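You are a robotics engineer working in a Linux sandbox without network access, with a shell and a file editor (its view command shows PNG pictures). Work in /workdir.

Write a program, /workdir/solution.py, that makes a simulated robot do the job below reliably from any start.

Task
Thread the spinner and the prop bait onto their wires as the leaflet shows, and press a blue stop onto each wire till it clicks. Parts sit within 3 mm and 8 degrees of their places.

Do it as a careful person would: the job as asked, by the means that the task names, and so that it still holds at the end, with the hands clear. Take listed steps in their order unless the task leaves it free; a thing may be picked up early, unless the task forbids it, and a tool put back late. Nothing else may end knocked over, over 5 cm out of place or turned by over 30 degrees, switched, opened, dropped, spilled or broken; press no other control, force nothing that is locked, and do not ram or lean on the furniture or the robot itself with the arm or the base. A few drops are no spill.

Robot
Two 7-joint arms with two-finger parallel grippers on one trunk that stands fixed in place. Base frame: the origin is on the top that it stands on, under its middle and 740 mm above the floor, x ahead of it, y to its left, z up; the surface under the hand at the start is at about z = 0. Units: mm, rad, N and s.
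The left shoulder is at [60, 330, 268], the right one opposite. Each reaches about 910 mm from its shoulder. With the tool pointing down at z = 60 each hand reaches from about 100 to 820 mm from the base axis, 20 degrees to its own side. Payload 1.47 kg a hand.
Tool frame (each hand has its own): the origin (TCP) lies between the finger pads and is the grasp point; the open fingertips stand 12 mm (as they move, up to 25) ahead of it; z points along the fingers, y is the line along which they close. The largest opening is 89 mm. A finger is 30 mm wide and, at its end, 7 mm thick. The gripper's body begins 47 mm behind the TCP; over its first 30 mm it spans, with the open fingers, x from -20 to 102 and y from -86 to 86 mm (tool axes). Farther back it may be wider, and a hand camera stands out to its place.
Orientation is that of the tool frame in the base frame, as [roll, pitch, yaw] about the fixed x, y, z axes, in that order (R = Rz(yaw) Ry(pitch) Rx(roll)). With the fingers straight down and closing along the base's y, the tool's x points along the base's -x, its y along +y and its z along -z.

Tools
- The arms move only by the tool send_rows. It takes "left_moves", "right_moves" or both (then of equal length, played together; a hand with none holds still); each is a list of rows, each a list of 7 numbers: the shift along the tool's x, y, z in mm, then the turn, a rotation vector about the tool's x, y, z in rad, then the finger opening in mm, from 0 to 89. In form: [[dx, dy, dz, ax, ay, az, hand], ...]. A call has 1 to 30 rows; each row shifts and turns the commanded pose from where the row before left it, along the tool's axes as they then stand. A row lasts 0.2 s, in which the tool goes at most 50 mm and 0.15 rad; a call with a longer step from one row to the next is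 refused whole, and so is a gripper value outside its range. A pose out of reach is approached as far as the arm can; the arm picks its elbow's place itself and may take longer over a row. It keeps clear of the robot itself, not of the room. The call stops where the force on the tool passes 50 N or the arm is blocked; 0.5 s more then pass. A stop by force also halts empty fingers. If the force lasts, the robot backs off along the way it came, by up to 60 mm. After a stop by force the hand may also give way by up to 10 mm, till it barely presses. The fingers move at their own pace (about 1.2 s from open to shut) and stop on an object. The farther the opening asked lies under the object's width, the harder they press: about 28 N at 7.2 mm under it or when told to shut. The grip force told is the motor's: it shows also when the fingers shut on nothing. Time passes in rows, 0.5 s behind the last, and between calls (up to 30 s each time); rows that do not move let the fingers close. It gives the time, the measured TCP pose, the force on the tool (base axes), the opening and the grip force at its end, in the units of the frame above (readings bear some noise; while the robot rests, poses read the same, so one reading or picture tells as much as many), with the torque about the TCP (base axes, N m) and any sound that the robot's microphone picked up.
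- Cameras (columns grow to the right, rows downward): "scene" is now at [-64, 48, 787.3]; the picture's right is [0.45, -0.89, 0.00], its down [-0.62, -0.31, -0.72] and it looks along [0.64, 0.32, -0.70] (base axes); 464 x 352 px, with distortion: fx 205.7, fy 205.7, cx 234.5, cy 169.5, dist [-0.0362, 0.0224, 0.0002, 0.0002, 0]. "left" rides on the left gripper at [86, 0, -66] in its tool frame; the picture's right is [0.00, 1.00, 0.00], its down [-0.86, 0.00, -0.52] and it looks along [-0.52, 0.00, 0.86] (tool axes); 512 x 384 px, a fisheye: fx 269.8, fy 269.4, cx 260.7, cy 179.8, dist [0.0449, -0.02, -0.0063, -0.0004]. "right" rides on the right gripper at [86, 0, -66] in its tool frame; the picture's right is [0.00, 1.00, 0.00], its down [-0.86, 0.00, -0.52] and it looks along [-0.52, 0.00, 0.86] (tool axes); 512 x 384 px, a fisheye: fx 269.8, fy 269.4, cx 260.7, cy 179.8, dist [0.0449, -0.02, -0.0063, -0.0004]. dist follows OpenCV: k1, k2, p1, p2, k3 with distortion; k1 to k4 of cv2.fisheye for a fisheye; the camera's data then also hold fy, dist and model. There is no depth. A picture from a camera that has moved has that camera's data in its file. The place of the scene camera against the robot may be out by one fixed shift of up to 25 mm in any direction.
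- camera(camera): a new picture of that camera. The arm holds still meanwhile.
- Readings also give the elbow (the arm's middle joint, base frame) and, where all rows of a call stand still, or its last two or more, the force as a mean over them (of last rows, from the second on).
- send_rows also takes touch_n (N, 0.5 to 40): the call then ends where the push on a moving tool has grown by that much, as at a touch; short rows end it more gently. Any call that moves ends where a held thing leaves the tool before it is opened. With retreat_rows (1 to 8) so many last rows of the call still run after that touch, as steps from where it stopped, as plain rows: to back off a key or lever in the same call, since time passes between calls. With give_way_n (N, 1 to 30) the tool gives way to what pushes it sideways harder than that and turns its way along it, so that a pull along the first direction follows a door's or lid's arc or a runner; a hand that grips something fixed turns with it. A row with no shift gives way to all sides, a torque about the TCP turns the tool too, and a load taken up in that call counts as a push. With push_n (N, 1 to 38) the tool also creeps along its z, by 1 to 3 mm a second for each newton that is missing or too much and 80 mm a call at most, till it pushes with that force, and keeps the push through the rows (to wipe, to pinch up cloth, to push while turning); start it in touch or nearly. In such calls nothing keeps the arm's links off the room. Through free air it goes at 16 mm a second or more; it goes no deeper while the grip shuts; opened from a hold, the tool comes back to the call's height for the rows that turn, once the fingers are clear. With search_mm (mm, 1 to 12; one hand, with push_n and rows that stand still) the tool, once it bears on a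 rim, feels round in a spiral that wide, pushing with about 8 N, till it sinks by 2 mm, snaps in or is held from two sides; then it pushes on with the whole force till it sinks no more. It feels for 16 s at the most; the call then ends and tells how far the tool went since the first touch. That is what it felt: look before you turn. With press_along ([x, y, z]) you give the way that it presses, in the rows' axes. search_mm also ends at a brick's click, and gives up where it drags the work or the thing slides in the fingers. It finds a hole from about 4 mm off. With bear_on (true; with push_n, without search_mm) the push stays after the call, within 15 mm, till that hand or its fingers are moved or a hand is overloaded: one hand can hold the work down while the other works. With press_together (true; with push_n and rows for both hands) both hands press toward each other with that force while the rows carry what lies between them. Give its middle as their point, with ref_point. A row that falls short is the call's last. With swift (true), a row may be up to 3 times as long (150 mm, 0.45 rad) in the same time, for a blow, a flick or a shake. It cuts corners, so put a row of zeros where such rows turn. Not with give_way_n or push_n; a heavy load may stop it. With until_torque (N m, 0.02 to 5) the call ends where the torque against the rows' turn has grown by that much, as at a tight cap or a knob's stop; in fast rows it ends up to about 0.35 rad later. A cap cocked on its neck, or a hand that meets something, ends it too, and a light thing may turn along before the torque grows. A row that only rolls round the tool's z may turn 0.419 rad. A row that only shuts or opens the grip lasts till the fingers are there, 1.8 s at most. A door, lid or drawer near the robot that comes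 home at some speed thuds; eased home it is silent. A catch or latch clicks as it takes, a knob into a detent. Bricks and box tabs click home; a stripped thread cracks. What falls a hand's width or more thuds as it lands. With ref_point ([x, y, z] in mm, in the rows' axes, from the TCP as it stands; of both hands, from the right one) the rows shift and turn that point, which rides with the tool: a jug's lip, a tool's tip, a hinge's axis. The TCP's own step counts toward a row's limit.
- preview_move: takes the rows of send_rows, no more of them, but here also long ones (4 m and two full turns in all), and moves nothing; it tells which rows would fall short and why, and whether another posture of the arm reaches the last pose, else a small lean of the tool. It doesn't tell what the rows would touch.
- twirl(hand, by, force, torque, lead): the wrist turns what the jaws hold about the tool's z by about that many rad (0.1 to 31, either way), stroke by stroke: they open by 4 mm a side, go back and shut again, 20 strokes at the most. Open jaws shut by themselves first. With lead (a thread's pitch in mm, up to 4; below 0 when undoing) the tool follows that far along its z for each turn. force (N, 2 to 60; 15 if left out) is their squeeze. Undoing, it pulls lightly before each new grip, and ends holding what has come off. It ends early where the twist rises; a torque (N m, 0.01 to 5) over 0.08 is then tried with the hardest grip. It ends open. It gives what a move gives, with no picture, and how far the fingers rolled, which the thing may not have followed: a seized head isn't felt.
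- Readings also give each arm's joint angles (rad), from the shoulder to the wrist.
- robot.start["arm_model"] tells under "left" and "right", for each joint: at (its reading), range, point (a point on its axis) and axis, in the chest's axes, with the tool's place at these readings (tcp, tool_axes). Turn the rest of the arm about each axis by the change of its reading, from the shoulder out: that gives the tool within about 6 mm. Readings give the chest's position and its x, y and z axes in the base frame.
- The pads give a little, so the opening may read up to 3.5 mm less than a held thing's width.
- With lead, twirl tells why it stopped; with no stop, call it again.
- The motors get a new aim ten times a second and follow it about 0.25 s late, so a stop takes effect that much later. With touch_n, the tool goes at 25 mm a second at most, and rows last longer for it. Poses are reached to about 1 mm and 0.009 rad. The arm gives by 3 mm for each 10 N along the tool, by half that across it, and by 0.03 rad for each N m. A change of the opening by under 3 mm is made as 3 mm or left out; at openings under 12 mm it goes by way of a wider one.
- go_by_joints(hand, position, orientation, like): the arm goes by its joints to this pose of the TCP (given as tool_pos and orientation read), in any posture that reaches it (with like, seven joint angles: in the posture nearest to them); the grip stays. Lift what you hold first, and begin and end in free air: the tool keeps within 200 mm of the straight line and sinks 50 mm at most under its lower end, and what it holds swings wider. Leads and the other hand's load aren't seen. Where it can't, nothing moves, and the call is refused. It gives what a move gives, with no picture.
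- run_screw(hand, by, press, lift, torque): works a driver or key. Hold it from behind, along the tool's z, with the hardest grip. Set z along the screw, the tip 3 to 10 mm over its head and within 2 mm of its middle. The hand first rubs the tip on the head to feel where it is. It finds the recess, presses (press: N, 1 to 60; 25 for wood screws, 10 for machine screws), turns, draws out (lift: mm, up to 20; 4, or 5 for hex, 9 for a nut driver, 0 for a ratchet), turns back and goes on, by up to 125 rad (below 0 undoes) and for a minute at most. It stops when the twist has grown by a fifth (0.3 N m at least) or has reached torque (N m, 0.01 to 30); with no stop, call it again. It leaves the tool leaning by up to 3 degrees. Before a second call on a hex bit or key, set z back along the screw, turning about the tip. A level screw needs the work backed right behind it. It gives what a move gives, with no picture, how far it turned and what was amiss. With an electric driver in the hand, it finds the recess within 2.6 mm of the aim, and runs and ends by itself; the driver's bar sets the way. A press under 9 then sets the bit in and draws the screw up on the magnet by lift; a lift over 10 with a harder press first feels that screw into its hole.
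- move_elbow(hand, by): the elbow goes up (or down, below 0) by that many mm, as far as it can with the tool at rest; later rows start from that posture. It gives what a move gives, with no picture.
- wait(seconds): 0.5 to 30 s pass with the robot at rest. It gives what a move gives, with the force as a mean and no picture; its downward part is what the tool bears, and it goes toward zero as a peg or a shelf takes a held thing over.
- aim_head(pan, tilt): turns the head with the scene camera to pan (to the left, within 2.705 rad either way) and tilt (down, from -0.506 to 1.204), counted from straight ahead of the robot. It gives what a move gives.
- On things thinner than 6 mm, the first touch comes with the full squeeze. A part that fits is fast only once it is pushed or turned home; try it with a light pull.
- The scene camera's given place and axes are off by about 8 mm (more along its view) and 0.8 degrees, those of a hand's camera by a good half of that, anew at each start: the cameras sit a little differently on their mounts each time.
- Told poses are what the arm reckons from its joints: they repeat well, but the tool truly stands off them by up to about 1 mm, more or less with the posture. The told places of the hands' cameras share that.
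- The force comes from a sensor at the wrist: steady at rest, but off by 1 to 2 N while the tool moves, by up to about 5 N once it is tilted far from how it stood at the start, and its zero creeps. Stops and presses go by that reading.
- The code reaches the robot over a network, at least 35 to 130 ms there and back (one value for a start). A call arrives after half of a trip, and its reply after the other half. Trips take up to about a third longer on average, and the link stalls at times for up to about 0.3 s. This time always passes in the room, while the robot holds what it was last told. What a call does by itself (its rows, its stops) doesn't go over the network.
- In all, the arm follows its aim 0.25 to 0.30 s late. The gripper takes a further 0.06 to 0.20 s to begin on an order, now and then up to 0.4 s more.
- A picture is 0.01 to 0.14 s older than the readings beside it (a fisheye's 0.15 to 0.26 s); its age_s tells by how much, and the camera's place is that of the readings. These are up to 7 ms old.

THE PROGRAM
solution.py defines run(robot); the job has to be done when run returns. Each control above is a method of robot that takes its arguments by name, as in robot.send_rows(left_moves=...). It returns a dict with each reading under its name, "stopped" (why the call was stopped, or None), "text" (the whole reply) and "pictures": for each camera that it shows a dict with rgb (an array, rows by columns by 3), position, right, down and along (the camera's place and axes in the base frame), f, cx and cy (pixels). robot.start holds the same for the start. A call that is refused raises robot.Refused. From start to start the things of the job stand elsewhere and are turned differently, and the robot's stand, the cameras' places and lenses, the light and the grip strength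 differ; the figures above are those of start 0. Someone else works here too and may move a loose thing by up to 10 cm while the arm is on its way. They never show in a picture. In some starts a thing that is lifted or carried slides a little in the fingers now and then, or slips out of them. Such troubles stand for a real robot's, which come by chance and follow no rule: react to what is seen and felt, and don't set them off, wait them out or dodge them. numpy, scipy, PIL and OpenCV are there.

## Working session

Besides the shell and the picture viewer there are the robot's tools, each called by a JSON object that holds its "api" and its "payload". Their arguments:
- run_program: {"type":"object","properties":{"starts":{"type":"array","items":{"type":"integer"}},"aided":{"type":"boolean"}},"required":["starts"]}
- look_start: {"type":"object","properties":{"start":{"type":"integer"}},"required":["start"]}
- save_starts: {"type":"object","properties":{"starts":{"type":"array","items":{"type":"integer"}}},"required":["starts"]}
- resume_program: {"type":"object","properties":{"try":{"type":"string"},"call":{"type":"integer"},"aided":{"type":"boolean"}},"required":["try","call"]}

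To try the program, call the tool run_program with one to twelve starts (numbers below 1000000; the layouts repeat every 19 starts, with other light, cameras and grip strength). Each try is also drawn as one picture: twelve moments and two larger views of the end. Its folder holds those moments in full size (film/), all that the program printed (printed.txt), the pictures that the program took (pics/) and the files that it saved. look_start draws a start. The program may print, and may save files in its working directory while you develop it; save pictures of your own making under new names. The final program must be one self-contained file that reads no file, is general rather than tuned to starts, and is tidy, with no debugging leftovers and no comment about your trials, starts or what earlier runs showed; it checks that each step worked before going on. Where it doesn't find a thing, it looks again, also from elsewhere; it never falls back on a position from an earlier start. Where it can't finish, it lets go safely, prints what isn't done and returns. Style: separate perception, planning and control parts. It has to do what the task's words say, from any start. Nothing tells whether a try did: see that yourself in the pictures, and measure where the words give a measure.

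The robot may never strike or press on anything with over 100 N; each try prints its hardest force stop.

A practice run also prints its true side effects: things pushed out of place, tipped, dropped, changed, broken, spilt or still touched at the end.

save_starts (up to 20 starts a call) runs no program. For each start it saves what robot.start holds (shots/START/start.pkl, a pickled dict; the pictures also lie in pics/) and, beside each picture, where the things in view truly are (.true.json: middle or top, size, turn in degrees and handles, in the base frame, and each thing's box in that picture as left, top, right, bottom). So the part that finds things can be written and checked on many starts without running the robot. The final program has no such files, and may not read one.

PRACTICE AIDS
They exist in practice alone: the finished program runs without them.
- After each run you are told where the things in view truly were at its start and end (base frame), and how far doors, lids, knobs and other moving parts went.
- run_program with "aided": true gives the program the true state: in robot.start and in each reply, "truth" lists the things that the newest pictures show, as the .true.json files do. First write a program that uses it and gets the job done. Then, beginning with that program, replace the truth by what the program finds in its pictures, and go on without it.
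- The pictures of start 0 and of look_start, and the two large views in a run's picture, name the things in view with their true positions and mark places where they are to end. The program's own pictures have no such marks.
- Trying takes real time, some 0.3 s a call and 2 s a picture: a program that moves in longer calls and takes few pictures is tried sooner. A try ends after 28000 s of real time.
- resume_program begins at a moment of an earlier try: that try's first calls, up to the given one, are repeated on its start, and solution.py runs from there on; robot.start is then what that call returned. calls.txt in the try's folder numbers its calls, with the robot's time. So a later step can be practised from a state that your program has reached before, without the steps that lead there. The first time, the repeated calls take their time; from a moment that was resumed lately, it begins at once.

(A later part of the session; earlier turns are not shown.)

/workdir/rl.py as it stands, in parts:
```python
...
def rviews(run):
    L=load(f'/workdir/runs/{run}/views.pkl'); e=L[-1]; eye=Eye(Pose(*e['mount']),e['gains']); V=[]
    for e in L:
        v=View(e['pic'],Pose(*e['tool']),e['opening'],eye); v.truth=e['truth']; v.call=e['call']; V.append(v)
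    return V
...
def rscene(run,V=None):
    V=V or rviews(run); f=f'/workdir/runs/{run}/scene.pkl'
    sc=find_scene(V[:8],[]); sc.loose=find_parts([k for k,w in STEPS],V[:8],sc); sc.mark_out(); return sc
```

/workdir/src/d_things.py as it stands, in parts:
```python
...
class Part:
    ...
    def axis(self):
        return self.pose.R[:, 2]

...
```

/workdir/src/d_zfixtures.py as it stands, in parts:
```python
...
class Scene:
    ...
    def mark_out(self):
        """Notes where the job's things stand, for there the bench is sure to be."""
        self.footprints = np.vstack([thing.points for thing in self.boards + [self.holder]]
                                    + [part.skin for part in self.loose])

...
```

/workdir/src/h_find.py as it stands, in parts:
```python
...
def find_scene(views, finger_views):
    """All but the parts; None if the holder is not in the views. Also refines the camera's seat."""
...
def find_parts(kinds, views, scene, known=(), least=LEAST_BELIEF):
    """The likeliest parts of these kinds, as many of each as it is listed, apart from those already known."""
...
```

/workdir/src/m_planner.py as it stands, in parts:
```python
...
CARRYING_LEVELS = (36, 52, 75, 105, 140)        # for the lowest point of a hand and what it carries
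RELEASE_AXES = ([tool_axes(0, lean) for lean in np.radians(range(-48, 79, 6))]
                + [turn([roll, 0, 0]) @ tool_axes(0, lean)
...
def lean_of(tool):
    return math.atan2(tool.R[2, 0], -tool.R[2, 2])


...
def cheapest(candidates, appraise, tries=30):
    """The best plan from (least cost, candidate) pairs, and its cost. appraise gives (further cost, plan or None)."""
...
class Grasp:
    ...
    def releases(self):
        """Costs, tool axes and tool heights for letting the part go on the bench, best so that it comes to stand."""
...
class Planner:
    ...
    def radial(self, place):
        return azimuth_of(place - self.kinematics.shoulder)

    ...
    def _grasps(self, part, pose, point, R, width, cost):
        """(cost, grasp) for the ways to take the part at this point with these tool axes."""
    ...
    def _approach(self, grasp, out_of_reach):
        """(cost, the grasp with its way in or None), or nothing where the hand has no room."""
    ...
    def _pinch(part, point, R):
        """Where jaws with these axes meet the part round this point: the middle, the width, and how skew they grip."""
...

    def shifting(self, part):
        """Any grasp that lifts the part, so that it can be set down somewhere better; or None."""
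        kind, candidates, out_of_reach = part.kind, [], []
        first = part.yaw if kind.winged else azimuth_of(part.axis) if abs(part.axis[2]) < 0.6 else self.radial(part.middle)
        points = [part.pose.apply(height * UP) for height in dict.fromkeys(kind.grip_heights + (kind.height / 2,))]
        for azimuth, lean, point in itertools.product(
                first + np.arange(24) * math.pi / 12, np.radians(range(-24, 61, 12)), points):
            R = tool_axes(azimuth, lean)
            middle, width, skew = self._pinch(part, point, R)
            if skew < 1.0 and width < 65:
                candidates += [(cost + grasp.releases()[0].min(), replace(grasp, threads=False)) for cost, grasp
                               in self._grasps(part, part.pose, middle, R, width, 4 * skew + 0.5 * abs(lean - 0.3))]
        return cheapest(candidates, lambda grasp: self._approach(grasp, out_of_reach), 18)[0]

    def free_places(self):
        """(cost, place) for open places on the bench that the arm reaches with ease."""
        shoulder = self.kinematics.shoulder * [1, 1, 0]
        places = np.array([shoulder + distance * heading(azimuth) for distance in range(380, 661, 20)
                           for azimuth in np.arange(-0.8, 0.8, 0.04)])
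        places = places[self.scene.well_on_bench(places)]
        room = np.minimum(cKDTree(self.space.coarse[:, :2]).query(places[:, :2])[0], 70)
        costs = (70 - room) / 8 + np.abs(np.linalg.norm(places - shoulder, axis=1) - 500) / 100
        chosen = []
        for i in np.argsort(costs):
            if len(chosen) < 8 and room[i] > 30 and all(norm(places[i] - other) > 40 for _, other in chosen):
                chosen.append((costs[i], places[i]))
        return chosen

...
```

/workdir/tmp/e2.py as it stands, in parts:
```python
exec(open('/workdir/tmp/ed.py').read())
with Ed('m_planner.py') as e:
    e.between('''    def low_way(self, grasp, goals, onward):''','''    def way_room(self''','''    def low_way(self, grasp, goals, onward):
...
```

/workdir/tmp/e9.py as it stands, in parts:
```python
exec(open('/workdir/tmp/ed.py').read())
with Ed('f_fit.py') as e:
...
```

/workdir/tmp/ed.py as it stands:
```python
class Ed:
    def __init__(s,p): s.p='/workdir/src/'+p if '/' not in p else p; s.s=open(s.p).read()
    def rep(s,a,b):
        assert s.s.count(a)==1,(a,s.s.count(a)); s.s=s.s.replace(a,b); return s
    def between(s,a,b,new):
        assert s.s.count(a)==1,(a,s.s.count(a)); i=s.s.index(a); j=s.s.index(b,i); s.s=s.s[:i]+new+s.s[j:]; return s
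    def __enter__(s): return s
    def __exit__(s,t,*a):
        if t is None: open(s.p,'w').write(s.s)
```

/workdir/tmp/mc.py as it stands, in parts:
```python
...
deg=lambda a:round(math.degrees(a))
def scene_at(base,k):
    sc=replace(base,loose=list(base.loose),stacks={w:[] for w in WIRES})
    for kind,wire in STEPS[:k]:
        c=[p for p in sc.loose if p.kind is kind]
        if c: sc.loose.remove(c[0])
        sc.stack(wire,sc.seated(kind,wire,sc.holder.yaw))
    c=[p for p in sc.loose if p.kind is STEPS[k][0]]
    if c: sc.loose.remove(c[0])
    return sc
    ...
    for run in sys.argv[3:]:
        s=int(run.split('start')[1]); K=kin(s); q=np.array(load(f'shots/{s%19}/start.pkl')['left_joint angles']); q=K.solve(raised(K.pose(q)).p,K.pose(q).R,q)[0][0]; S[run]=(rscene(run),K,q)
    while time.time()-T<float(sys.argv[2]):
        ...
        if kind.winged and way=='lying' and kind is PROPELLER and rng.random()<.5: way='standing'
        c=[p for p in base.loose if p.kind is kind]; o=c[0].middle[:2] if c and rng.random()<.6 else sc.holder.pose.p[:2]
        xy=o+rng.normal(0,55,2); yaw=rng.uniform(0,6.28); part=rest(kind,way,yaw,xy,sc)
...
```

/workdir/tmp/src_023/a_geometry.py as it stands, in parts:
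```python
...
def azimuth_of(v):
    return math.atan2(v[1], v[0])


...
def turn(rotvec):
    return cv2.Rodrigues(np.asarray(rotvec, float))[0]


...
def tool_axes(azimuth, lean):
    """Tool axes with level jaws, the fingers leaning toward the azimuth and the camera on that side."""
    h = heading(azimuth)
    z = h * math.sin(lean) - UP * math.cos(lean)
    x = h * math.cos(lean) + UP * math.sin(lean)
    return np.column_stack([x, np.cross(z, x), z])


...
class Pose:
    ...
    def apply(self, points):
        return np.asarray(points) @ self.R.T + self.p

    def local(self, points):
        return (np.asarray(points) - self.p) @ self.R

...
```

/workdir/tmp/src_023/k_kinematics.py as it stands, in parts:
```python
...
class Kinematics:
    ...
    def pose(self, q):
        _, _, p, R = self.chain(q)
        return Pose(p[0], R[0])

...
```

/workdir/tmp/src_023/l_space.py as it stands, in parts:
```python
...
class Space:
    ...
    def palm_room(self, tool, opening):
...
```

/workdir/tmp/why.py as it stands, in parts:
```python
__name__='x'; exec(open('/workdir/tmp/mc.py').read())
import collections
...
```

```bash
cd /workdir; python - <<'E'
exec(open('/workdir/tmp/ed.py').read())
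with Ed('m_planner.py') as e:
    e.between('''    def shifting(self, part):''','''    def free_places''','''    def _shiftings(self, part, axes):
        """(cost, grasp) for the ways to pinch the part anywhere along its bore with any of these tool axes."""
        kind = part.kind
        heights = kind.grip_heights + (kind.height / 2,) + (kind.height / 4,) * (kind.height > 20)
        for R, height in itertools.product(axes, dict.fromkeys(heights)):
            middle, width, skew = self._pinch(part, part.pose.apply(height * UP), R)
            if skew < 1.0 and width < 65:
                for cost, grasp in self._grasps(part, part.pose, middle, R, width, 4 * skew):
                    yield (cost + 0.5 * abs(lean_of(grasp.tool) - 0.3) + grasp.releases()[0].min(),
                           replace(grasp, threads=False))

    def shifting(self, part):
        """Any grasp that lifts the part, so that it can be set down somewhere better; or None."""
        lying = abs(part.axis[2]) < 0.6
        first = part.yaw if part.kind.winged else azimuth_of(part.axis) if lying else self.radial(part.middle)
        for azimuths, leans, rolls in SHIFTING_GRIDS:
            axes = [tool_axes(first + azimuth, lean) @ turn([roll, 0, 0])
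                    for azimuth, lean, roll in itertools.product(*map(np.radians, (azimuths, leans, rolls)))]
            axes = [R for R in axes if self.space.palm_room(Pose(part.middle - 20 * R[:, 2], R), 20) > -10]
            out_of_reach = []
            grasp = cheapest(self._shiftings(part, axes), lambda grasp: self._approach(grasp, out_of_reach), 18)[0]
            if grasp:
                return grasp
        return None

''')
    e.rep('''RELEASE_AXES = (''','''# The azimuths, leans and rolls of the hand, in degrees, that are tried on a stray part: at first, and in a tight spot.
SHIFTING_GRIDS = ((range(0, 360, 15), range(-24, 61, 12), (0,)), (range(0, 360, 6), range(-36, 67, 6), (0, -12, 12)))
RELEASE_AXES = (''')
E
python - <<'E'
s=open('/workdir/tmp/mc.py').read()
s=s.replace("if c and rng.random()<.6 else","if c and rng.random()<.35 else").replace("(rscene(run),K,q)","(rscene9(run),K,q)")
s=s.replace("def scene_at","""def rscene9(run):
    V=rviews(run); sc=find_scene(V[:9],[]); sc.loose=find_parts([k for k,w in STEPS],V[:9],sc); sc.mark_out(); return sc
def scene_at""")
s=s.replace("'near',","'H',sc.holder.pose.local(part.middle)[:2].round(),'L',sc.leaflet and sc.leaflet.pose.local(part.middle)[:2].round(),'near',")
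open('/workdir/tmp/mc.py','w').write(s)
E
export OMP_NUM_THREADS=1 OPENBLAS_NUM_THREADS=1
python tmp/mc.py 1 480 027_start7 027_start1 027_start4 027_start8 023_start2 023_start3 > tmp/o1.txt 2>&1 &
python tmp/mc.py 2 480 027_start10 027_start11 027_start13 027_start18 023_start5 023_start6 > tmp/o2.txt 2>&1; wait; cat tmp/o1.txt tmp/o2.txt | cut -c1-4 | sort | uniq -c; grep -h FAIL tmp/o1.txt tmp/o2.txt
```

```text
     11 FAIL
     84 ok  
FAIL 027_start1 10 propeller standing [625.2, 350.0] 3.38 r 565 H [14. -8.] L [ -30. -144.] near 2.4 g 14.0 NO SHIFT 15
FAIL 027_start7 12 stop inverted [633.6, 259.3] 1.01 r 578 H [22. 13.] L [ 29. -74.] near 9.9 g 14.0 NO SHIFT 6
FAIL 023_start2 9 white bead lying [659.6, 354.1] 1.03 r 600 H [-51.  34.] L [ -57. -123.] near 15.8 g 14.0 NO SHIFT 15
FAIL 027_start1 9 white bead lying [609.4, 286.6] 3.07 r 551 H [-36. -50.] L [  26. -110.] near 4.0 g 0.0 NO SHIFT 13
FAIL 027_start8 0 propeller lying [478.0, 142.9] 6.06 r 458 H [232.  89.] L [199. -88.] near 18.5 g 12.0 shift lean 0 | shift lean 0 | shift lean 0 | LOOP 4
FAIL 027_start1 0 propeller lying [543.1, 376.9] 6.15 r 485 H [-36.  62.] L [   9. -221.] near 3.0 g 0.0 NO SHIFT 20
FAIL 027_start10 10 propeller standing [684.6, 314.8] 1.36 r 625 H [-27.  48.] L [-45. -77.] near 3.2 g 0.0 NO SHIFT 9
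FAIL 023_start6 9 white bead lying [589.2, 337.3] 1.52 r 529 H [-20.  10.] L [   5. -161.] near 9.5 g 14.0 NO SHIFT 13
FAIL 027_start18 11 stop lying [599.6, 245.8] 3.88 r 546 H [79. 21.] L [ 43. -75.] near 12.1 g 14.0 NO SHIFT 13
FAIL 027_start10 6 red bead lying [694.7, 324.5] 1.16 r 635 H [-41.  49.] L [-58. -77.] near 3.0 g 0.0 NO SHIFT 8
FAIL 027_start11 10 propeller standing [547.0, 402.7] 2.57 r 492 H [ 72. -19.] L [ -10. -237.] near 7.5 g 14.0 shift lean 60 | shift lean 0 | shift lean 0 | LOOP 5
```

```bash
cd /workdir; rm -f tmp/EXP tmp/INJECT; sed -i 's/first(); job.steps_left=job.steps_left\[:count\]/first(); job.steps_left=job.steps_left[:count]; job.first_seen=[p for p in job.first_seen if p.middle[2]<45]/' tmp/RESUME; cp -r src tmp/src_030
```

```text
(no output)
```

{"api": "run_program", "payload": {"starts": [5,19,20,23,26,27,29,30,32,35,36,37], "aided": true}}

```text
start 5: the program ran to its end; ended at 1801 s after 1189 calls; force stops 0; side effects: none; picture: runs/030_start5/film.png
truly, at the start (base frame, mm): wire holder middle [590.0, 292.0, 88.0], turned -32.0 degrees; lure skirt middle [569.0, 438.0, 21.0], turned -130.0 degrees; bullet weight middle [541.0, 517.0, 14.0], turned 86.0 degrees; red bead middle [322.0, 199.0, 7.0], turned 114.0 degrees; spinner blade middle [750.0, 478.0, 18.0], turned -80.0 degrees; white bead middle [460.0, 334.0, 7.0], turned -92.0 degrees; lure propeller middle [415.0, 250.0, 26.0], turned -135.0 degrees; white bead middle [712.0, 300.0, 7.0], turned -74.0 degrees; striped lure body middle [470.0, 383.0, 24.0], turned 38.0 degrees; red bead middle [736.0, 432.0, 24.0], turned -62.0 degrees; lure head middle [844.0, 425.0, 13.0], turned 56.0 degrees; lure propeller middle [460.0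, 205.0, 26.0], turned -135.0 degrees; wire stop middle [638.0, 628.0, 19.0], turned -116.0 degrees; wire stop middle [476.0, 73.0, 7.0], turned -7.0 degrees; lure parts board middle [438.0, 226.0, 14.0], turned -135.0 degrees; blue t-shirt middle [241.0, 24.0, 30.0], its own corners (two of the hem, then the upper outer ends) [[345.0, 79.0, 3.0], [204.0, 67.0, 2.0], [205.0, 47.0, 14.0], [321.0, -2.0, 1.0]], the middle of its top edge [176.0, -1.0, 5.0], 19% lying open
truly, at the end (base frame, mm): wire holder middle [590.0, 292.0, 88.0], turned -32.0 degrees; lure skirt middle [548.0, 319.0, 61.0], turned -161.0 degrees; bullet weight middle [548.0, 318.0, 95.0], turned 93.0 degrees; red bead middle [548.0, 318.0, 116.0], turned 136.0 degrees; spinner blade middle [559.0, 311.0, 121.0], turned -30.0 degrees; white bead middle [460.0, 334.0, 7.0], turned -92.0 degrees; lure propeller middle [415.0, 250.0, 26.0], turned -135.0 degrees; white bead middle [633.0, 265.0, 59.0], turned -45.0 degrees; striped lure body middle [633.0, 266.0, 90.0], turned 39.0 degrees; red bead middle [633.0, 265.0, 121.0], turned -39.0 degrees; lure head middle [633.0, 266.0, 140.0], turned -31.0 degrees; lure propeller middle [633.0, 266.0, 46.0], turned -168.0 degrees; wire stop middle [638.0, 628.0, 19.0], turned -116.0 degrees; wire stop middle [476.0, 73.0, 7.0], turned -7.0 degrees; lure parts board middle [438.0, 226.0, 14.0], turned -135.0 degrees; lure parts board middle [682.0, 519.0, 21.0], turned -129.0 degrees
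Not done: white bead on the spinner, propeller on the prop bait, stop on the spinner, stop on the prop bait. Stopped because the part could not be brought onto its wire.

start 19: the program ran to its end; ended at 1131 s after 736 calls; force stops 0; side effects: none; picture: runs/030_start19/film.png
truly, at the start (base frame, mm): wire holder middle [643.0, 297.0, 88.0], turned -134.0 degrees; lure skirt middle [578.0, 341.0, 21.0], turned -118.0 degrees; bullet weight middle [759.0, 444.0, 26.0], turned -159.0 degrees; red bead middle [488.0, 302.0, 7.0], turned -147.0 degrees; spinner blade middle [731.0, 573.0, 11.0], turned -137.0 degrees; white bead middle [484.0, 129.0, 19.0], turned -80.0 degrees; lure propeller middle [456.0, 230.0, 26.0], turned -137.0 degrees; white bead middle [570.0, 539.0, 7.0], turned -122.0 degrees; striped lure body middle [467.0, 356.0, 24.0], turned -154.0 degrees; red bead middle [499.0, 500.0, 7.0], turned 39.0 degrees; lure head middle [841.0, 439.0, 13.0], turned 175.0 degrees; lure propeller middle [499.0, 184.0, 26.0], turned -137.0 degrees; wire stop middle [578.0, 404.0, 7.0], turned -1.0 degrees; wire stop middle [313.0, 327.0, 7.0], turned 168.0 degrees; lure parts board middle [478.0, 206.0, 14.0], turned -137.0 degrees; blue t-shirt middle [241.0, 24.0, 30.0], its own corners (two of the hem, then the upper outer ends) [[345.0, 79.0, 3.0], [204.0, 67.0, 2.0], [205.0, 47.0, 14.0], [321.0, -2.0, 1.0]], the middle of its top edge [176.0, -1.0, 5.0], 19% lying open
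truly, at the end (base frame, mm): wire holder middle [643.0, 297.0, 88.0], turned -134.0 degrees; lure skirt middle [677.0, 333.0, 61.0], turned -147.0 degrees; bullet weight middle [678.0, 333.0, 95.0], turned -152.0 degrees; red bead middle [609.0, 261.0, 121.0], turned -154.0 degrees; spinner blade middle [668.0, 323.0, 121.0], turned -134.0 degrees; white bead middle [677.0, 333.0, 144.0], turned -85.0 degrees; lure propeller middle [609.0, 261.0, 159.0], turned -133.0 degrees; white bead middle [608.0, 261.0, 59.0], turned -97.0 degrees; striped lure body middle [609.0, 261.0, 90.0], turned -161.0 degrees; red bead middle [677.0, 333.0, 116.0], turned 24.0 degrees; lure head middle [609.0, 261.0, 140.0], turned -133.0 degrees; lure propeller middle [608.0, 261.0, 46.0], turned -134.0 degrees; wire stop middle [609.0, 260.0, 176.0], turned 15.0 degrees; wire stop middle [678.0, 333.0, 162.0], turned -175.0 degrees; leaflet middle [777.0, 163.0, 133.0], turned -135.0 degrees; lure parts board middle [478.0, 206.0, 14.0], turned -137.0 degrees
Both lures are threaded, and both stops clicked.

start 20: the program ran to its end; ended at 935 s after 612 calls; force stops 0; side effects: none; picture: runs/030_start20/film.png
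truly, at the start (base frame, mm): wire holder middle [610.0, 348.0, 88.0], turned 36.0 degrees; lure skirt middle [557.0, 478.0, 21.0], turned 67.0 degrees; bullet weight middle [750.0, 330.0, 14.0], turned 76.0 degrees; red bead middle [510.0, 450.0, 7.0], turned 108.0 degrees; spinner blade middle [710.0, 681.0, 6.0], turned 43.0 degrees; white bead middle [598.0, 183.0, 7.0], turned 42.0 degrees; lure propeller middle [409.0, 206.0, 26.0], turned -139.0 degrees; white bead middle [712.0, 516.0, 19.0], turned 35.0 degrees; striped lure body middle [562.0, 421.0, 24.0], turned -44.0 degrees; red bead middle [540.0, 394.0, 7.0], turned 168.0 degrees; lure head middle [572.0, 621.0, 13.0], turned -140.0 degrees; lure propeller middle [450.0, 159.0, 26.0], turned -139.0 degrees; wire stop middle [510.0, 275.0, 7.0], turned 36.0 degrees; wire stop middle [629.0, 229.0, 7.0], turned 74.0 degrees; blue t-shirt middle [241.0, 24.0, 30.0], its own corners (two of the hem, then the upper outer ends) [[345.0, 79.0, 3.0], [204.0, 67.0, 2.0], [205.0, 47.0, 14.0], [321.0, -2.0, 1.0]], the middle of its top edge [176.0, -1.0, 5.0], 19% lying open; lure parts board middle [431.0, 181.0, 14.0], turned -139.0 degrees
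truly, at the end (base frame, mm): wire holder middle [610.0, 348.0, 88.0], turned 36.0 degrees; lure skirt middle [570.0, 318.0, 61.0], turned 80.0 degrees; bullet weight middle [570.0, 319.0, 95.0], turned 81.0 degrees; red bead middle [650.0, 378.0, 121.0], turned 95.0 degrees; spinner blade middle [581.0, 326.0, 121.0], turned 36.0 degrees; white bead middle [650.0, 378.0, 59.0], turned 52.0 degrees; lure propeller middle [651.0, 378.0, 159.0], turned -144.0 degrees; white bead middle [570.0, 318.0, 144.0], turned 12.0 degrees; striped lure body middle [650.0, 378.0, 90.0], turned -41.0 degrees; red bead middle [570.0, 319.0, 116.0], turned -171.0 degrees; lure head middle [650.0, 378.0, 140.0], turned -144.0 degrees; lure propeller middle [650.0, 378.0, 46.0], turned -135.0 degrees; wire stop middle [650.0, 378.0, 176.0], turned 75.0 degrees; wire stop middle [570.0, 319.0, 162.0], turned 77.0 degrees; lure parts board middle [706.0, 517.0, 21.0], turned -132.0 degrees; leaflet middle [777.0, 163.0, 133.0], turned -135.0 degrees
Both lures are threaded, and both stops clicked.

start 23: the program ran to its end; ended at 1189 s after 793 calls; force stops 0; side effects: none; picture: runs/030_start23/film.png
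truly, at the start (base frame, mm): wire holder middle [646.0, 370.0, 88.0], turned -123.0 degrees; lure skirt middle [772.0, 363.0, 21.0], turned 39.0 degrees; bullet weight middle [525.0, 466.0, 14.0], turned -40.0 degrees; red bead middle [333.0, 296.0, 7.0], turned -92.0 degrees; spinner blade middle [578.0, 519.0, 6.0], turned -62.0 degrees; white bead middle [297.0, 277.0, 7.0], turned -158.0 degrees; lure propeller middle [441.0, 256.0, 26.0], turned -136.0 degrees; striped lure body middle [638.0, 219.0, 24.0], turned 52.0 degrees; red bead middle [495.0, 375.0, 7.0], turned 8.0 degrees; lure head middle [902.0, 505.0, 13.0], turned 86.0 degrees; lure propeller middle [485.0, 211.0, 26.0], turned -136.0 degrees; wire stop middle [569.0, 619.0, 7.0], turned -91.0 degrees; wire stop middle [436.0, 180.0, 19.0], turned 131.0 degrees; blue t-shirt middle [276.0, 59.0, 30.0], its own corners (two of the hem, then the upper outer ends) [[381.0, 114.0, 3.0], [239.0, 103.0, 2.0], [240.0, 83.0, 14.0], [357.0, 34.0, 1.0]], the middle of its top edge [212.0, 35.0, 5.0], 19% lying open; lure parts board middle [464.0, 232.0, 14.0], turned -136.0 degrees; lure parts board middle [769.0, 548.0, 21.0], turned -117.0 degrees
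truly, at the end (base frame, mm): wire holder middle [646.0, 370.0, 88.0], turned -123.0 degrees; lure skirt middle [674.0, 412.0, 61.0], turned 53.0 degrees; bullet weight middle [674.0, 411.0, 95.0], turned -75.0 degrees; red bead middle [619.0, 327.0, 121.0], turned -81.0 degrees; spinner blade middle [666.0, 400.0, 121.0], turned -127.0 degrees; white bead middle [674.0, 411.0, 144.0], turned -137.0 degrees; lure propeller middle [619.0, 328.0, 159.0], turned -122.0 degrees; white bead middle [619.0, 328.0, 59.0], turned 39.0 degrees; striped lure body middle [619.0, 327.0, 90.0], turned 48.0 degrees; red bead middle [674.0, 411.0, 116.0], turned 53.0 degrees; lure head middle [619.0, 328.0, 140.0], turned 58.0 degrees; lure propeller middle [619.0, 327.0, 46.0], turned -120.0 degrees; wire stop middle [674.0, 411.0, 162.0], turned -93.0 degrees; wire stop middle [619.0, 328.0, 176.0], turned 142.0 degrees; leaflet middle [812.0, 199.0, 133.0], turned -135.0 degrees; lure parts board middle [464.0, 232.0, 14.0], turned -136.0 degrees
Both lures are threaded, and both stops clicked.

start 26: the program ran to its end; ended at 1235 s after 778 calls; force stops 0; side effects: none; picture: runs/030_start26/film.png
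truly, at the start (base frame, mm): wire holder middle [644.0, 282.0, 88.0], turned -143.0 degrees; lure skirt middle [886.0, 525.0, 14.0], turned 127.0 degrees; bullet weight middle [673.0, 518.0, 26.0], turned 86.0 degrees; red bead middle [567.0, 358.0, 7.0], turned -68.0 degrees; spinner blade middle [620.0, 646.0, 6.0], turned 152.0 degrees; white bead middle [594.0, 437.0, 7.0], turned 144.0 degrees; lure propeller middle [382.0, 267.0, 26.0], turned -144.0 degrees; white bead middle [748.0, 650.0, 7.0], turned -2.0 degrees; striped lure body middle [505.0, 308.0, 24.0], turned -173.0 degrees; red bead middle [430.0, 458.0, 7.0], turned 166.0 degrees; lure head middle [749.0, 439.0, 25.0], turned -167.0 degrees; lure propeller middle [419.0, 216.0, 26.0], turned -144.0 degrees; wire stop middle [792.0, 491.0, 19.0], turned 33.0 degrees; wire stop middle [450.0, 363.0, 7.0], turned -172.0 degrees; blue t-shirt middle [241.0, 24.0, 30.0], its own corners (two of the hem, then the upper outer ends) [[345.0, 79.0, 3.0], [204.0, 67.0, 2.0], [205.0, 47.0, 14.0], [321.0, -2.0, 1.0]], the middle of its top edge [176.0, -1.0, 5.0], 19% lying open; lure parts board middle [402.0, 240.0, 14.0], turned -144.0 degrees
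truly, at the end (base frame, mm): wire holder middle [644.0, 282.0, 88.0], turned -143.0 degrees; lure skirt middle [684.0, 312.0, 61.0], turned 103.0 degrees; bullet weight middle [684.0, 312.0, 95.0], turned 72.0 degrees; red bead middle [684.0, 312.0, 116.0], turned -78.0 degrees; spinner blade middle [673.0, 304.0, 121.0], turned -143.0 degrees; white bead middle [603.0, 252.0, 59.0], turned 172.0 degrees; lure propeller middle [603.0, 252.0, 159.0], turned -143.0 degrees; white bead middle [684.0, 311.0, 144.0], turned 6.0 degrees; striped lure body middle [603.0, 251.0, 90.0], turned 29.0 degrees; red bead middle [604.0, 252.0, 121.0], turned 142.0 degrees; lure head middle [603.0, 252.0, 140.0], turned -144.0 degrees; lure propeller middle [603.0, 252.0, 46.0], turned -144.0 degrees; wire stop middle [604.0, 252.0, 176.0], turned 36.0 degrees; wire stop middle [684.0, 312.0, 162.0], turned -166.0 degrees; leaflet middle [777.0, 163.0, 133.0], turned -135.0 degrees; lure parts board middle [402.0, 240.0, 14.0], turned -144.0 degrees
Both lures are threaded, and both stops clicked.

start 27: the program ran to its end; ended at 856 s after 557 calls; force stops 0; side effects: none; picture: runs/030_start27/film.png
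truly, at the start (base frame, mm): wire holder middle [580.0, 369.0, 88.0], turned -135.0 degrees; lure skirt middle [551.0, 541.0, 21.0], turned -172.0 degrees; bullet weight middle [545.0, 448.0, 14.0], turned -77.0 degrees; red bead middle [477.0, 404.0, 7.0], turned -156.0 degrees; spinner blade middle [504.0, 453.0, 6.0], turned -39.0 degrees; white bead middle [587.0, 192.0, 7.0], turned -1.0 degrees; lure propeller middle [421.0, 222.0, 26.0], turned -133.0 degrees; white bead middle [687.0, 443.0, 19.0], turned -21.0 degrees; striped lure body middle [620.0, 275.0, 24.0], turned 164.0 degrees; red bead middle [674.0, 269.0, 7.0], turned 31.0 degrees; lure head middle [693.0, 662.0, 13.0], turned 163.0 degrees; lure propeller middle [467.0, 179.0, 26.0], turned -133.0 degrees; wire stop middle [680.0, 314.0, 7.0], turned 43.0 degrees; wire stop middle [367.0, 151.0, 7.0], turned -122.0 degrees; lure parts board middle [445.0, 199.0, 14.0], turned -133.0 degrees; blue t-shirt middle [241.0, 24.0, 30.0], its own corners (two of the hem, then the upper outer ends) [[345.0, 79.0, 3.0], [204.0, 67.0, 2.0], [205.0, 47.0, 14.0], [321.0, -2.0, 1.0]], the middle of its top edge [176.0, -1.0, 5.0], 19% lying open
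truly, at the end (base frame, mm): wire holder middle [581.0, 369.0, 88.0], turned -135.0 degrees; lure skirt middle [616.0, 404.0, 61.0], turned 167.0 degrees; bullet weight middle [616.0, 404.0, 95.0], turned -77.0 degrees; red bead middle [545.0, 334.0, 121.0], turned -155.0 degrees; spinner blade middle [607.0, 395.0, 121.0], turned -135.0 degrees; white bead middle [545.0, 334.0, 59.0], turned -34.0 degrees; lure propeller middle [545.0, 333.0, 159.0], turned -135.0 degrees; white bead middle [616.0, 404.0, 144.0], turned 12.0 degrees; striped lure body middle [545.0, 333.0, 90.0], turned 163.0 degrees; red bead middle [616.0, 404.0, 116.0], turned 46.0 degrees; lure head middle [545.0, 333.0, 140.0], turned -134.0 degrees; lure propeller middle [546.0, 334.0, 46.0], turned -134.0 degrees; wire stop middle [616.0, 404.0, 162.0], turned 43.0 degrees; wire stop middle [545.0, 334.0, 176.0], turned -95.0 degrees; lure parts board middle [445.0, 199.0, 14.0], turned -133.0 degrees; leaflet middle [752.0, 158.0, 133.0], turned -135.0 degrees
Both lures are threaded, and both stops clicked.

start 29: the program ran to its end; ended at 1058 s after 680 calls; force stops 0; side effects: none; picture: runs/030_start29/film.png
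truly, at the start (base frame, mm): wire holder middle [632.0, 328.0, 88.0], turned -133.0 degrees; lure skirt middle [805.0, 376.0, 21.0], turned -56.0 degrees; bullet weight middle [521.0, 414.0, 14.0], turned -116.0 degrees; red bead middle [426.0, 437.0, 7.0], turned 173.0 degrees; spinner blade middle [672.0, 555.0, 18.0], turned -45.0 degrees; white bead middle [538.0, 358.0, 7.0], turned -121.0 degrees; lure propeller middle [419.0, 219.0, 26.0], turned -133.0 degrees; white bead middle [492.0, 487.0, 7.0], turned -152.0 degrees; striped lure body middle [600.0, 187.0, 24.0], turned 26.0 degrees; red bead middle [465.0, 388.0, 7.0], turned 157.0 degrees; lure head middle [564.0, 452.0, 13.0], turned -131.0 degrees; lure propeller middle [465.0, 175.0, 26.0], turned -133.0 degrees; wire stop middle [610.0, 493.0, 7.0], turned 11.0 degrees; wire stop middle [447.0, 328.0, 7.0], turned 166.0 degrees; lure parts board middle [443.0, 196.0, 14.0], turned -133.0 degrees; blue t-shirt middle [241.0, 24.0, 30.0], its own corners (two of the hem, then the upper outer ends) [[345.0, 79.0, 3.0], [204.0, 67.0, 2.0], [205.0, 47.0, 14.0], [321.0, -2.0, 1.0]], the middle of its top edge [176.0, -1.0, 5.0], 19% lying open
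truly, at the end (base frame, mm): wire holder middle [632.0, 328.0, 88.0], turned -133.0 degrees; lure skirt middle [666.0, 364.0, 61.0], turned -53.0 degrees; bullet weight middle [666.0, 365.0, 95.0], turned -129.0 degrees; red bead middle [598.0, 292.0, 121.0], turned 175.0 degrees; spinner blade middle [657.0, 355.0, 121.0], turned -132.0 degrees; white bead middle [598.0, 292.0, 59.0], turned -100.0 degrees; lure propeller middle [598.0, 292.0, 159.0], turned -132.0 degrees; white bead middle [666.0, 365.0, 144.0], turned -142.0 degrees; striped lure body middle [598.0, 292.0, 90.0], turned 13.0 degrees; red bead middle [666.0, 365.0, 116.0], turned 145.0 degrees; lure head middle [598.0, 292.0, 140.0], turned -131.0 degrees; lure propeller middle [598.0, 292.0, 46.0], turned -133.0 degrees; wire stop middle [666.0, 365.0, 162.0], turned 14.0 degrees; wire stop middle [598.0, 291.0, 176.0], turned -162.0 degrees; leaflet middle [777.0, 163.0, 133.0], turned -135.0 degrees; lure parts board middle [443.0, 196.0, 14.0], turned -133.0 degrees
Both lures are threaded, and both stops clicked.

start 30: the program ran to its end; ended at 886 s after 599 calls; force stops 0; side effects: none; picture: runs/030_start30/film.png
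truly, at the start (base frame, mm): wire holder middle [569.0, 331.0, 88.0], turned 122.0 degrees; lure skirt middle [547.0, 525.0, 21.0], turned 112.0 degrees; bullet weight middle [695.0, 437.0, 26.0], turned -31.0 degrees; red bead middle [589.0, 443.0, 7.0], turned -161.0 degrees; spinner blade middle [670.0, 517.0, 18.0], turned -14.0 degrees; white bead middle [568.0, 150.0, 7.0], turned -31.0 degrees; lure propeller middle [399.0, 287.0, 26.0], turned -131.0 degrees; white bead middle [408.0, 453.0, 7.0], turned -89.0 degrees; striped lure body middle [622.0, 195.0, 24.0], turned 98.0 degrees; red bead middle [845.0, 405.0, 7.0], turned 84.0 degrees; lure head middle [480.0, 445.0, 13.0], turned -64.0 degrees; lure propeller middle [447.0, 246.0, 26.0], turned -131.0 degrees; wire stop middle [582.0, 614.0, 7.0], turned -117.0 degrees; wire stop middle [432.0, 125.0, 7.0], turned 62.0 degrees; lure parts board middle [424.0, 265.0, 14.0], turned -131.0 degrees; blue t-shirt middle [241.0, 24.0, 30.0], its own corners (two of the hem, then the upper outer ends) [[345.0, 79.0, 3.0], [204.0, 67.0, 2.0], [205.0, 47.0, 14.0], [321.0, -2.0, 1.0]], the middle of its top edge [176.0, -1.0, 5.0], 19% lying open
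truly, at the end (base frame, mm): wire holder middle [569.0, 331.0, 88.0], turned 122.0 degrees; lure skirt middle [596.0, 288.0, 61.0], turned 129.0 degrees; bullet weight middle [596.0, 288.0, 95.0], turned -41.0 degrees; red bead middle [596.0, 288.0, 116.0], turned -148.0 degrees; spinner blade middle [589.0, 300.0, 120.0], turned 120.0 degrees; white bead middle [543.0, 373.0, 59.0], turned 28.0 degrees; lure propeller middle [543.0, 373.0, 159.0], turned 122.0 degrees; white bead middle [596.0, 288.0, 144.0], turned -86.0 degrees; striped lure body middle [543.0, 373.0, 90.0], turned 114.0 degrees; red bead middle [544.0, 374.0, 121.0], turned 73.0 degrees; lure head middle [544.0, 373.0, 140.0], turned -59.0 degrees; lure propeller middle [543.0, 374.0, 46.0], turned 122.0 degrees; wire stop middle [596.0, 288.0, 162.0], turned -148.0 degrees; wire stop middle [543.0, 374.0, 176.0], turned 95.0 degrees; lure parts board middle [424.0, 265.0, 14.0], turned -131.0 degrees; lure parts board middle [707.0, 507.0, 21.0], turned -132.0 degrees
Both lures are threaded, and both stops clicked.

start 32: the program ran to its end; ended at 956 s after 618 calls; force stops 0; side effects: none; picture: runs/030_start32/film.png
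truly, at the start (base frame, mm): wire holder middle [618.0, 332.0, 88.0], turned -146.0 degrees; lure skirt middle [585.0, 483.0, 21.0], turned -93.0 degrees; bullet weight middle [629.0, 614.0, 14.0], turned 135.0 degrees; red bead middle [515.0, 72.0, 7.0], turned 33.0 degrees; spinner blade middle [530.0, 529.0, 6.0], turned 85.0 degrees; white bead middle [501.0, 361.0, 7.0], turned 47.0 degrees; lure propeller middle [390.0, 254.0, 26.0], turned -125.0 degrees; white bead middle [671.0, 232.0, 7.0], turned 66.0 degrees; striped lure body middle [369.0, 337.0, 36.0], turned 54.0 degrees; red bead middle [438.0, 408.0, 7.0], turned 64.0 degrees; lure head middle [837.0, 415.0, 13.0], turned 47.0 degrees; lure propeller middle [441.0, 219.0, 26.0], turned -125.0 degrees; wire stop middle [537.0, 373.0, 7.0], turned 155.0 degrees; wire stop middle [413.0, 308.0, 19.0], turned 169.0 degrees; blue t-shirt middle [241.0, 24.0, 30.0], its own corners (two of the hem, then the upper outer ends) [[345.0, 79.0, 3.0], [204.0, 67.0, 2.0], [205.0, 47.0, 14.0], [321.0, -2.0, 1.0]], the middle of its top edge [176.0, -1.0, 5.0], 19% lying open; lure parts board middle [417.0, 236.0, 14.0], turned -125.0 degrees
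truly, at the end (base frame, mm): wire holder middle [618.0, 332.0, 88.0], turned -146.0 degrees; lure skirt middle [660.0, 360.0, 61.0], turned -119.0 degrees; bullet weight middle [659.0, 360.0, 95.0], turned 151.0 degrees; red bead middle [660.0, 359.0, 116.0], turned 51.0 degrees; spinner blade middle [648.0, 352.0, 121.0], turned -147.0 degrees; white bead middle [659.0, 360.0, 144.0], turned 24.0 degrees; lure propeller middle [577.0, 303.0, 159.0], turned -145.0 degrees; white bead middle [576.0, 303.0, 59.0], turned 70.0 degrees; striped lure body middle [577.0, 303.0, 90.0], turned 59.0 degrees; red bead middle [577.0, 304.0, 121.0], turned 68.0 degrees; lure head middle [577.0, 303.0, 140.0], turned 30.0 degrees; lure propeller middle [577.0, 303.0, 46.0], turned -147.0 degrees; wire stop middle [660.0, 360.0, 162.0], turned 129.0 degrees; wire stop middle [577.0, 303.0, 176.0], turned 158.0 degrees; leaflet middle [777.0, 163.0, 133.0], turned -135.0 degrees; lure parts board middle [417.0, 236.0, 14.0], turned -125.0 degrees
Both lures are threaded, and both stops clicked.

start 35: the program ran to its end; ended at 1084 s after 687 calls; force stops 0; side effects: none; picture: runs/030_start35/film.png
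truly, at the start (base frame, mm): wire holder middle [602.0, 399.0, 88.0], turned 125.0 degrees; lure skirt middle [750.0, 648.0, 21.0], turned 109.0 degrees; bullet weight middle [707.0, 619.0, 14.0], turned 135.0 degrees; red bead middle [469.0, 486.0, 7.0], turned -36.0 degrees; spinner blade middle [588.0, 615.0, 6.0], turned 33.0 degrees; white bead middle [313.0, 202.0, 7.0], turned -125.0 degrees; lure propeller middle [406.0, 270.0, 26.0], turned -144.0 degrees; white bead middle [803.0, 390.0, 7.0], turned 18.0 degrees; striped lure body middle [618.0, 192.0, 24.0], turned -158.0 degrees; red bead middle [496.0, 470.0, 7.0], turned 110.0 degrees; lure head middle [759.0, 583.0, 13.0], turned -62.0 degrees; lure propeller middle [443.0, 219.0, 26.0], turned -144.0 degrees; wire stop middle [740.0, 311.0, 7.0], turned -162.0 degrees; wire stop middle [346.0, 392.0, 7.0], turned -45.0 degrees; blue t-shirt middle [241.0, 24.0, 30.0], its own corners (two of the hem, then the upper outer ends) [[345.0, 79.0, 3.0], [204.0, 67.0, 2.0], [205.0, 47.0, 14.0], [321.0, -2.0, 1.0]], the middle of its top edge [176.0, -1.0, 5.0], 19% lying open; lure parts board middle [426.0, 243.0, 14.0], turned -144.0 degrees
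truly, at the end (base frame, mm): wire holder middle [602.0, 399.0, 88.0], turned 125.0 degrees; lure skirt middle [630.0, 358.0, 61.0], turned 113.0 degrees; bullet weight middle [631.0, 357.0, 95.0], turned 148.0 degrees; red bead middle [573.0, 440.0, 121.0], turned -21.0 degrees; spinner blade middle [623.0, 369.0, 120.0], turned 124.0 degrees; white bead middle [630.0, 358.0, 144.0], turned -96.0 degrees; lure propeller middle [573.0, 440.0, 46.0], turned 128.0 degrees; white bead middle [573.0, 440.0, 59.0], turned 42.0 degrees; striped lure body middle [573.0, 440.0, 90.0], turned -168.0 degrees; red bead middle [631.0, 358.0, 116.0], turned 97.0 degrees; lure head middle [573.0, 439.0, 140.0], turned -52.0 degrees; lure propeller middle [573.0, 439.0, 159.0], turned 125.0 degrees; wire stop middle [630.0, 358.0, 162.0], turned -158.0 degrees; wire stop middle [573.0, 440.0, 176.0], turned -45.0 degrees; lure parts board middle [714.0, 502.0, 21.0], turned -135.0 degrees; lure parts board middle [426.0, 243.0, 14.0], turned -144.0 degrees
Both lures are threaded, and both stops clicked.

start 36: the program ran to its end; ended at 1215 s after 792 calls; force stops 0; side effects: none; picture: runs/030_start36/film.png
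truly, at the start (base frame, mm): wire holder middle [612.0, 357.0, 88.0], turned 44.0 degrees; lure skirt middle [819.0, 549.0, 21.0], turned 35.0 degrees; bullet weight middle [633.0, 562.0, 26.0], turned 174.0 degrees; red bead middle [431.0, 362.0, 7.0], turned 87.0 degrees; spinner blade middle [552.0, 475.0, 6.0], turned 101.0 degrees; white bead middle [500.0, 514.0, 7.0], turned -180.0 degrees; lure propeller middle [414.0, 235.0, 26.0], turned -141.0 degrees; white bead middle [638.0, 239.0, 7.0], turned 83.0 degrees; striped lure body middle [378.0, 386.0, 24.0], turned 94.0 degrees; red bead middle [736.0, 346.0, 7.0], turned 36.0 degrees; lure head middle [470.0, 462.0, 13.0], turned -38.0 degrees; lure propeller middle [454.0, 186.0, 26.0], turned -141.0 degrees; wire stop middle [646.0, 298.0, 7.0], turned -139.0 degrees; wire stop middle [493.0, 46.0, 7.0], turned -75.0 degrees; blue t-shirt middle [241.0, 24.0, 30.0], its own corners (two of the hem, then the upper outer ends) [[345.0, 79.0, 3.0], [204.0, 67.0, 2.0], [205.0, 47.0, 14.0], [321.0, -2.0, 1.0]], the middle of its top edge [176.0, -1.0, 5.0], 19% lying open; lure parts board middle [435.0, 209.0, 14.0], turned -141.0 degrees
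truly, at the end (base frame, mm): wire holder middle [612.0, 357.0, 88.0], turned 44.0 degrees; lure skirt middle [575.0, 322.0, 61.0], turned 48.0 degrees; bullet weight middle [576.0, 322.0, 95.0], turned 155.0 degrees; red bead middle [649.0, 391.0, 121.0], turned 102.0 degrees; spinner blade middle [585.0, 331.0, 121.0], turned 43.0 degrees; white bead middle [576.0, 322.0, 144.0], turned 180.0 degrees; lure propeller middle [649.0, 391.0, 159.0], turned -137.0 degrees; white bead middle [649.0, 391.0, 59.0], turned 94.0 degrees; striped lure body middle [648.0, 391.0, 90.0], turned 62.0 degrees; red bead middle [576.0, 322.0, 116.0], turned 28.0 degrees; lure head middle [648.0, 391.0, 140.0], turned 45.0 degrees; lure propeller middle [648.0, 391.0, 46.0], turned -137.0 degrees; wire stop middle [576.0, 322.0, 162.0], turned -168.0 degrees; wire stop middle [648.0, 391.0, 176.0], turned -47.0 degrees; lure parts board middle [721.0, 502.0, 21.0], turned -130.0 degrees; leaflet middle [764.0, 172.0, 133.0], turned -135.0 degrees
Both lures are threaded, and both stops clicked.

start 37: the program ran to its end; ended at 956 s after 611 calls; force stops 0; side effects: none; picture: runs/030_start37/film.png
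truly, at the start (base frame, mm): wire holder middle [642.0, 316.0, 88.0], turned -135.0 degrees; lure skirt middle [888.0, 501.0, 21.0], turned -23.0 degrees; bullet weight middle [410.0, 467.0, 14.0], turned 125.0 degrees; red bead middle [426.0, 106.0, 7.0], turned -67.0 degrees; spinner blade middle [638.0, 505.0, 11.0], turned 79.0 degrees; white bead middle [480.0, 247.0, 19.0], turned 14.0 degrees; lure propeller middle [434.0, 247.0, 26.0], turned -130.0 degrees; white bead middle [654.0, 669.0, 7.0], turned 114.0 degrees; striped lure body middle [595.0, 414.0, 24.0], turned -63.0 degrees; red bead middle [763.0, 503.0, 19.0], turned 163.0 degrees; lure head middle [524.0, 404.0, 13.0], turned -106.0 degrees; lure propeller middle [482.0, 206.0, 26.0], turned -130.0 degrees; wire stop middle [550.0, 530.0, 7.0], turned -143.0 degrees; wire stop middle [357.0, 266.0, 19.0], turned -6.0 degrees; blue t-shirt middle [241.0, 24.0, 30.0], its own corners (two of the hem, then the upper outer ends) [[345.0, 79.0, 3.0], [204.0, 67.0, 2.0], [205.0, 47.0, 14.0], [321.0, -2.0, 1.0]], the middle of its top edge [176.0, -1.0, 5.0], 19% lying open; lure parts board middle [459.0, 225.0, 14.0], turned -130.0 degrees
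truly, at the end (base frame, mm): wire holder middle [642.0, 316.0, 88.0], turned -135.0 degrees; lure skirt middle [677.0, 350.0, 61.0], turned -54.0 degrees; bullet weight middle [678.0, 351.0, 95.0], turned 123.0 degrees; red bead middle [678.0, 351.0, 116.0], turned -33.0 degrees; spinner blade middle [668.0, 342.0, 120.0], turned -136.0 degrees; white bead middle [678.0, 351.0, 144.0], turned -28.0 degrees; lure propeller middle [607.0, 281.0, 159.0], turned -135.0 degrees; white bead middle [606.0, 281.0, 59.0], turned 137.0 degrees; striped lure body middle [607.0, 281.0, 90.0], turned -63.0 degrees; red bead middle [607.0, 281.0, 121.0], turned 177.0 degrees; lure head middle [606.0, 280.0, 140.0], turned -143.0 degrees; lure propeller middle [607.0, 281.0, 46.0], turned -135.0 degrees; wire stop middle [678.0, 351.0, 162.0], turned -144.0 degrees; wire stop middle [606.0, 281.0, 176.0], turned 10.0 degrees; leaflet middle [753.0, 158.0, 133.0], turned -134.0 degrees; lure parts board middle [459.0, 225.0, 14.0], turned -130.0 degrees
Both lures are threaded, and both stops clicked.
```

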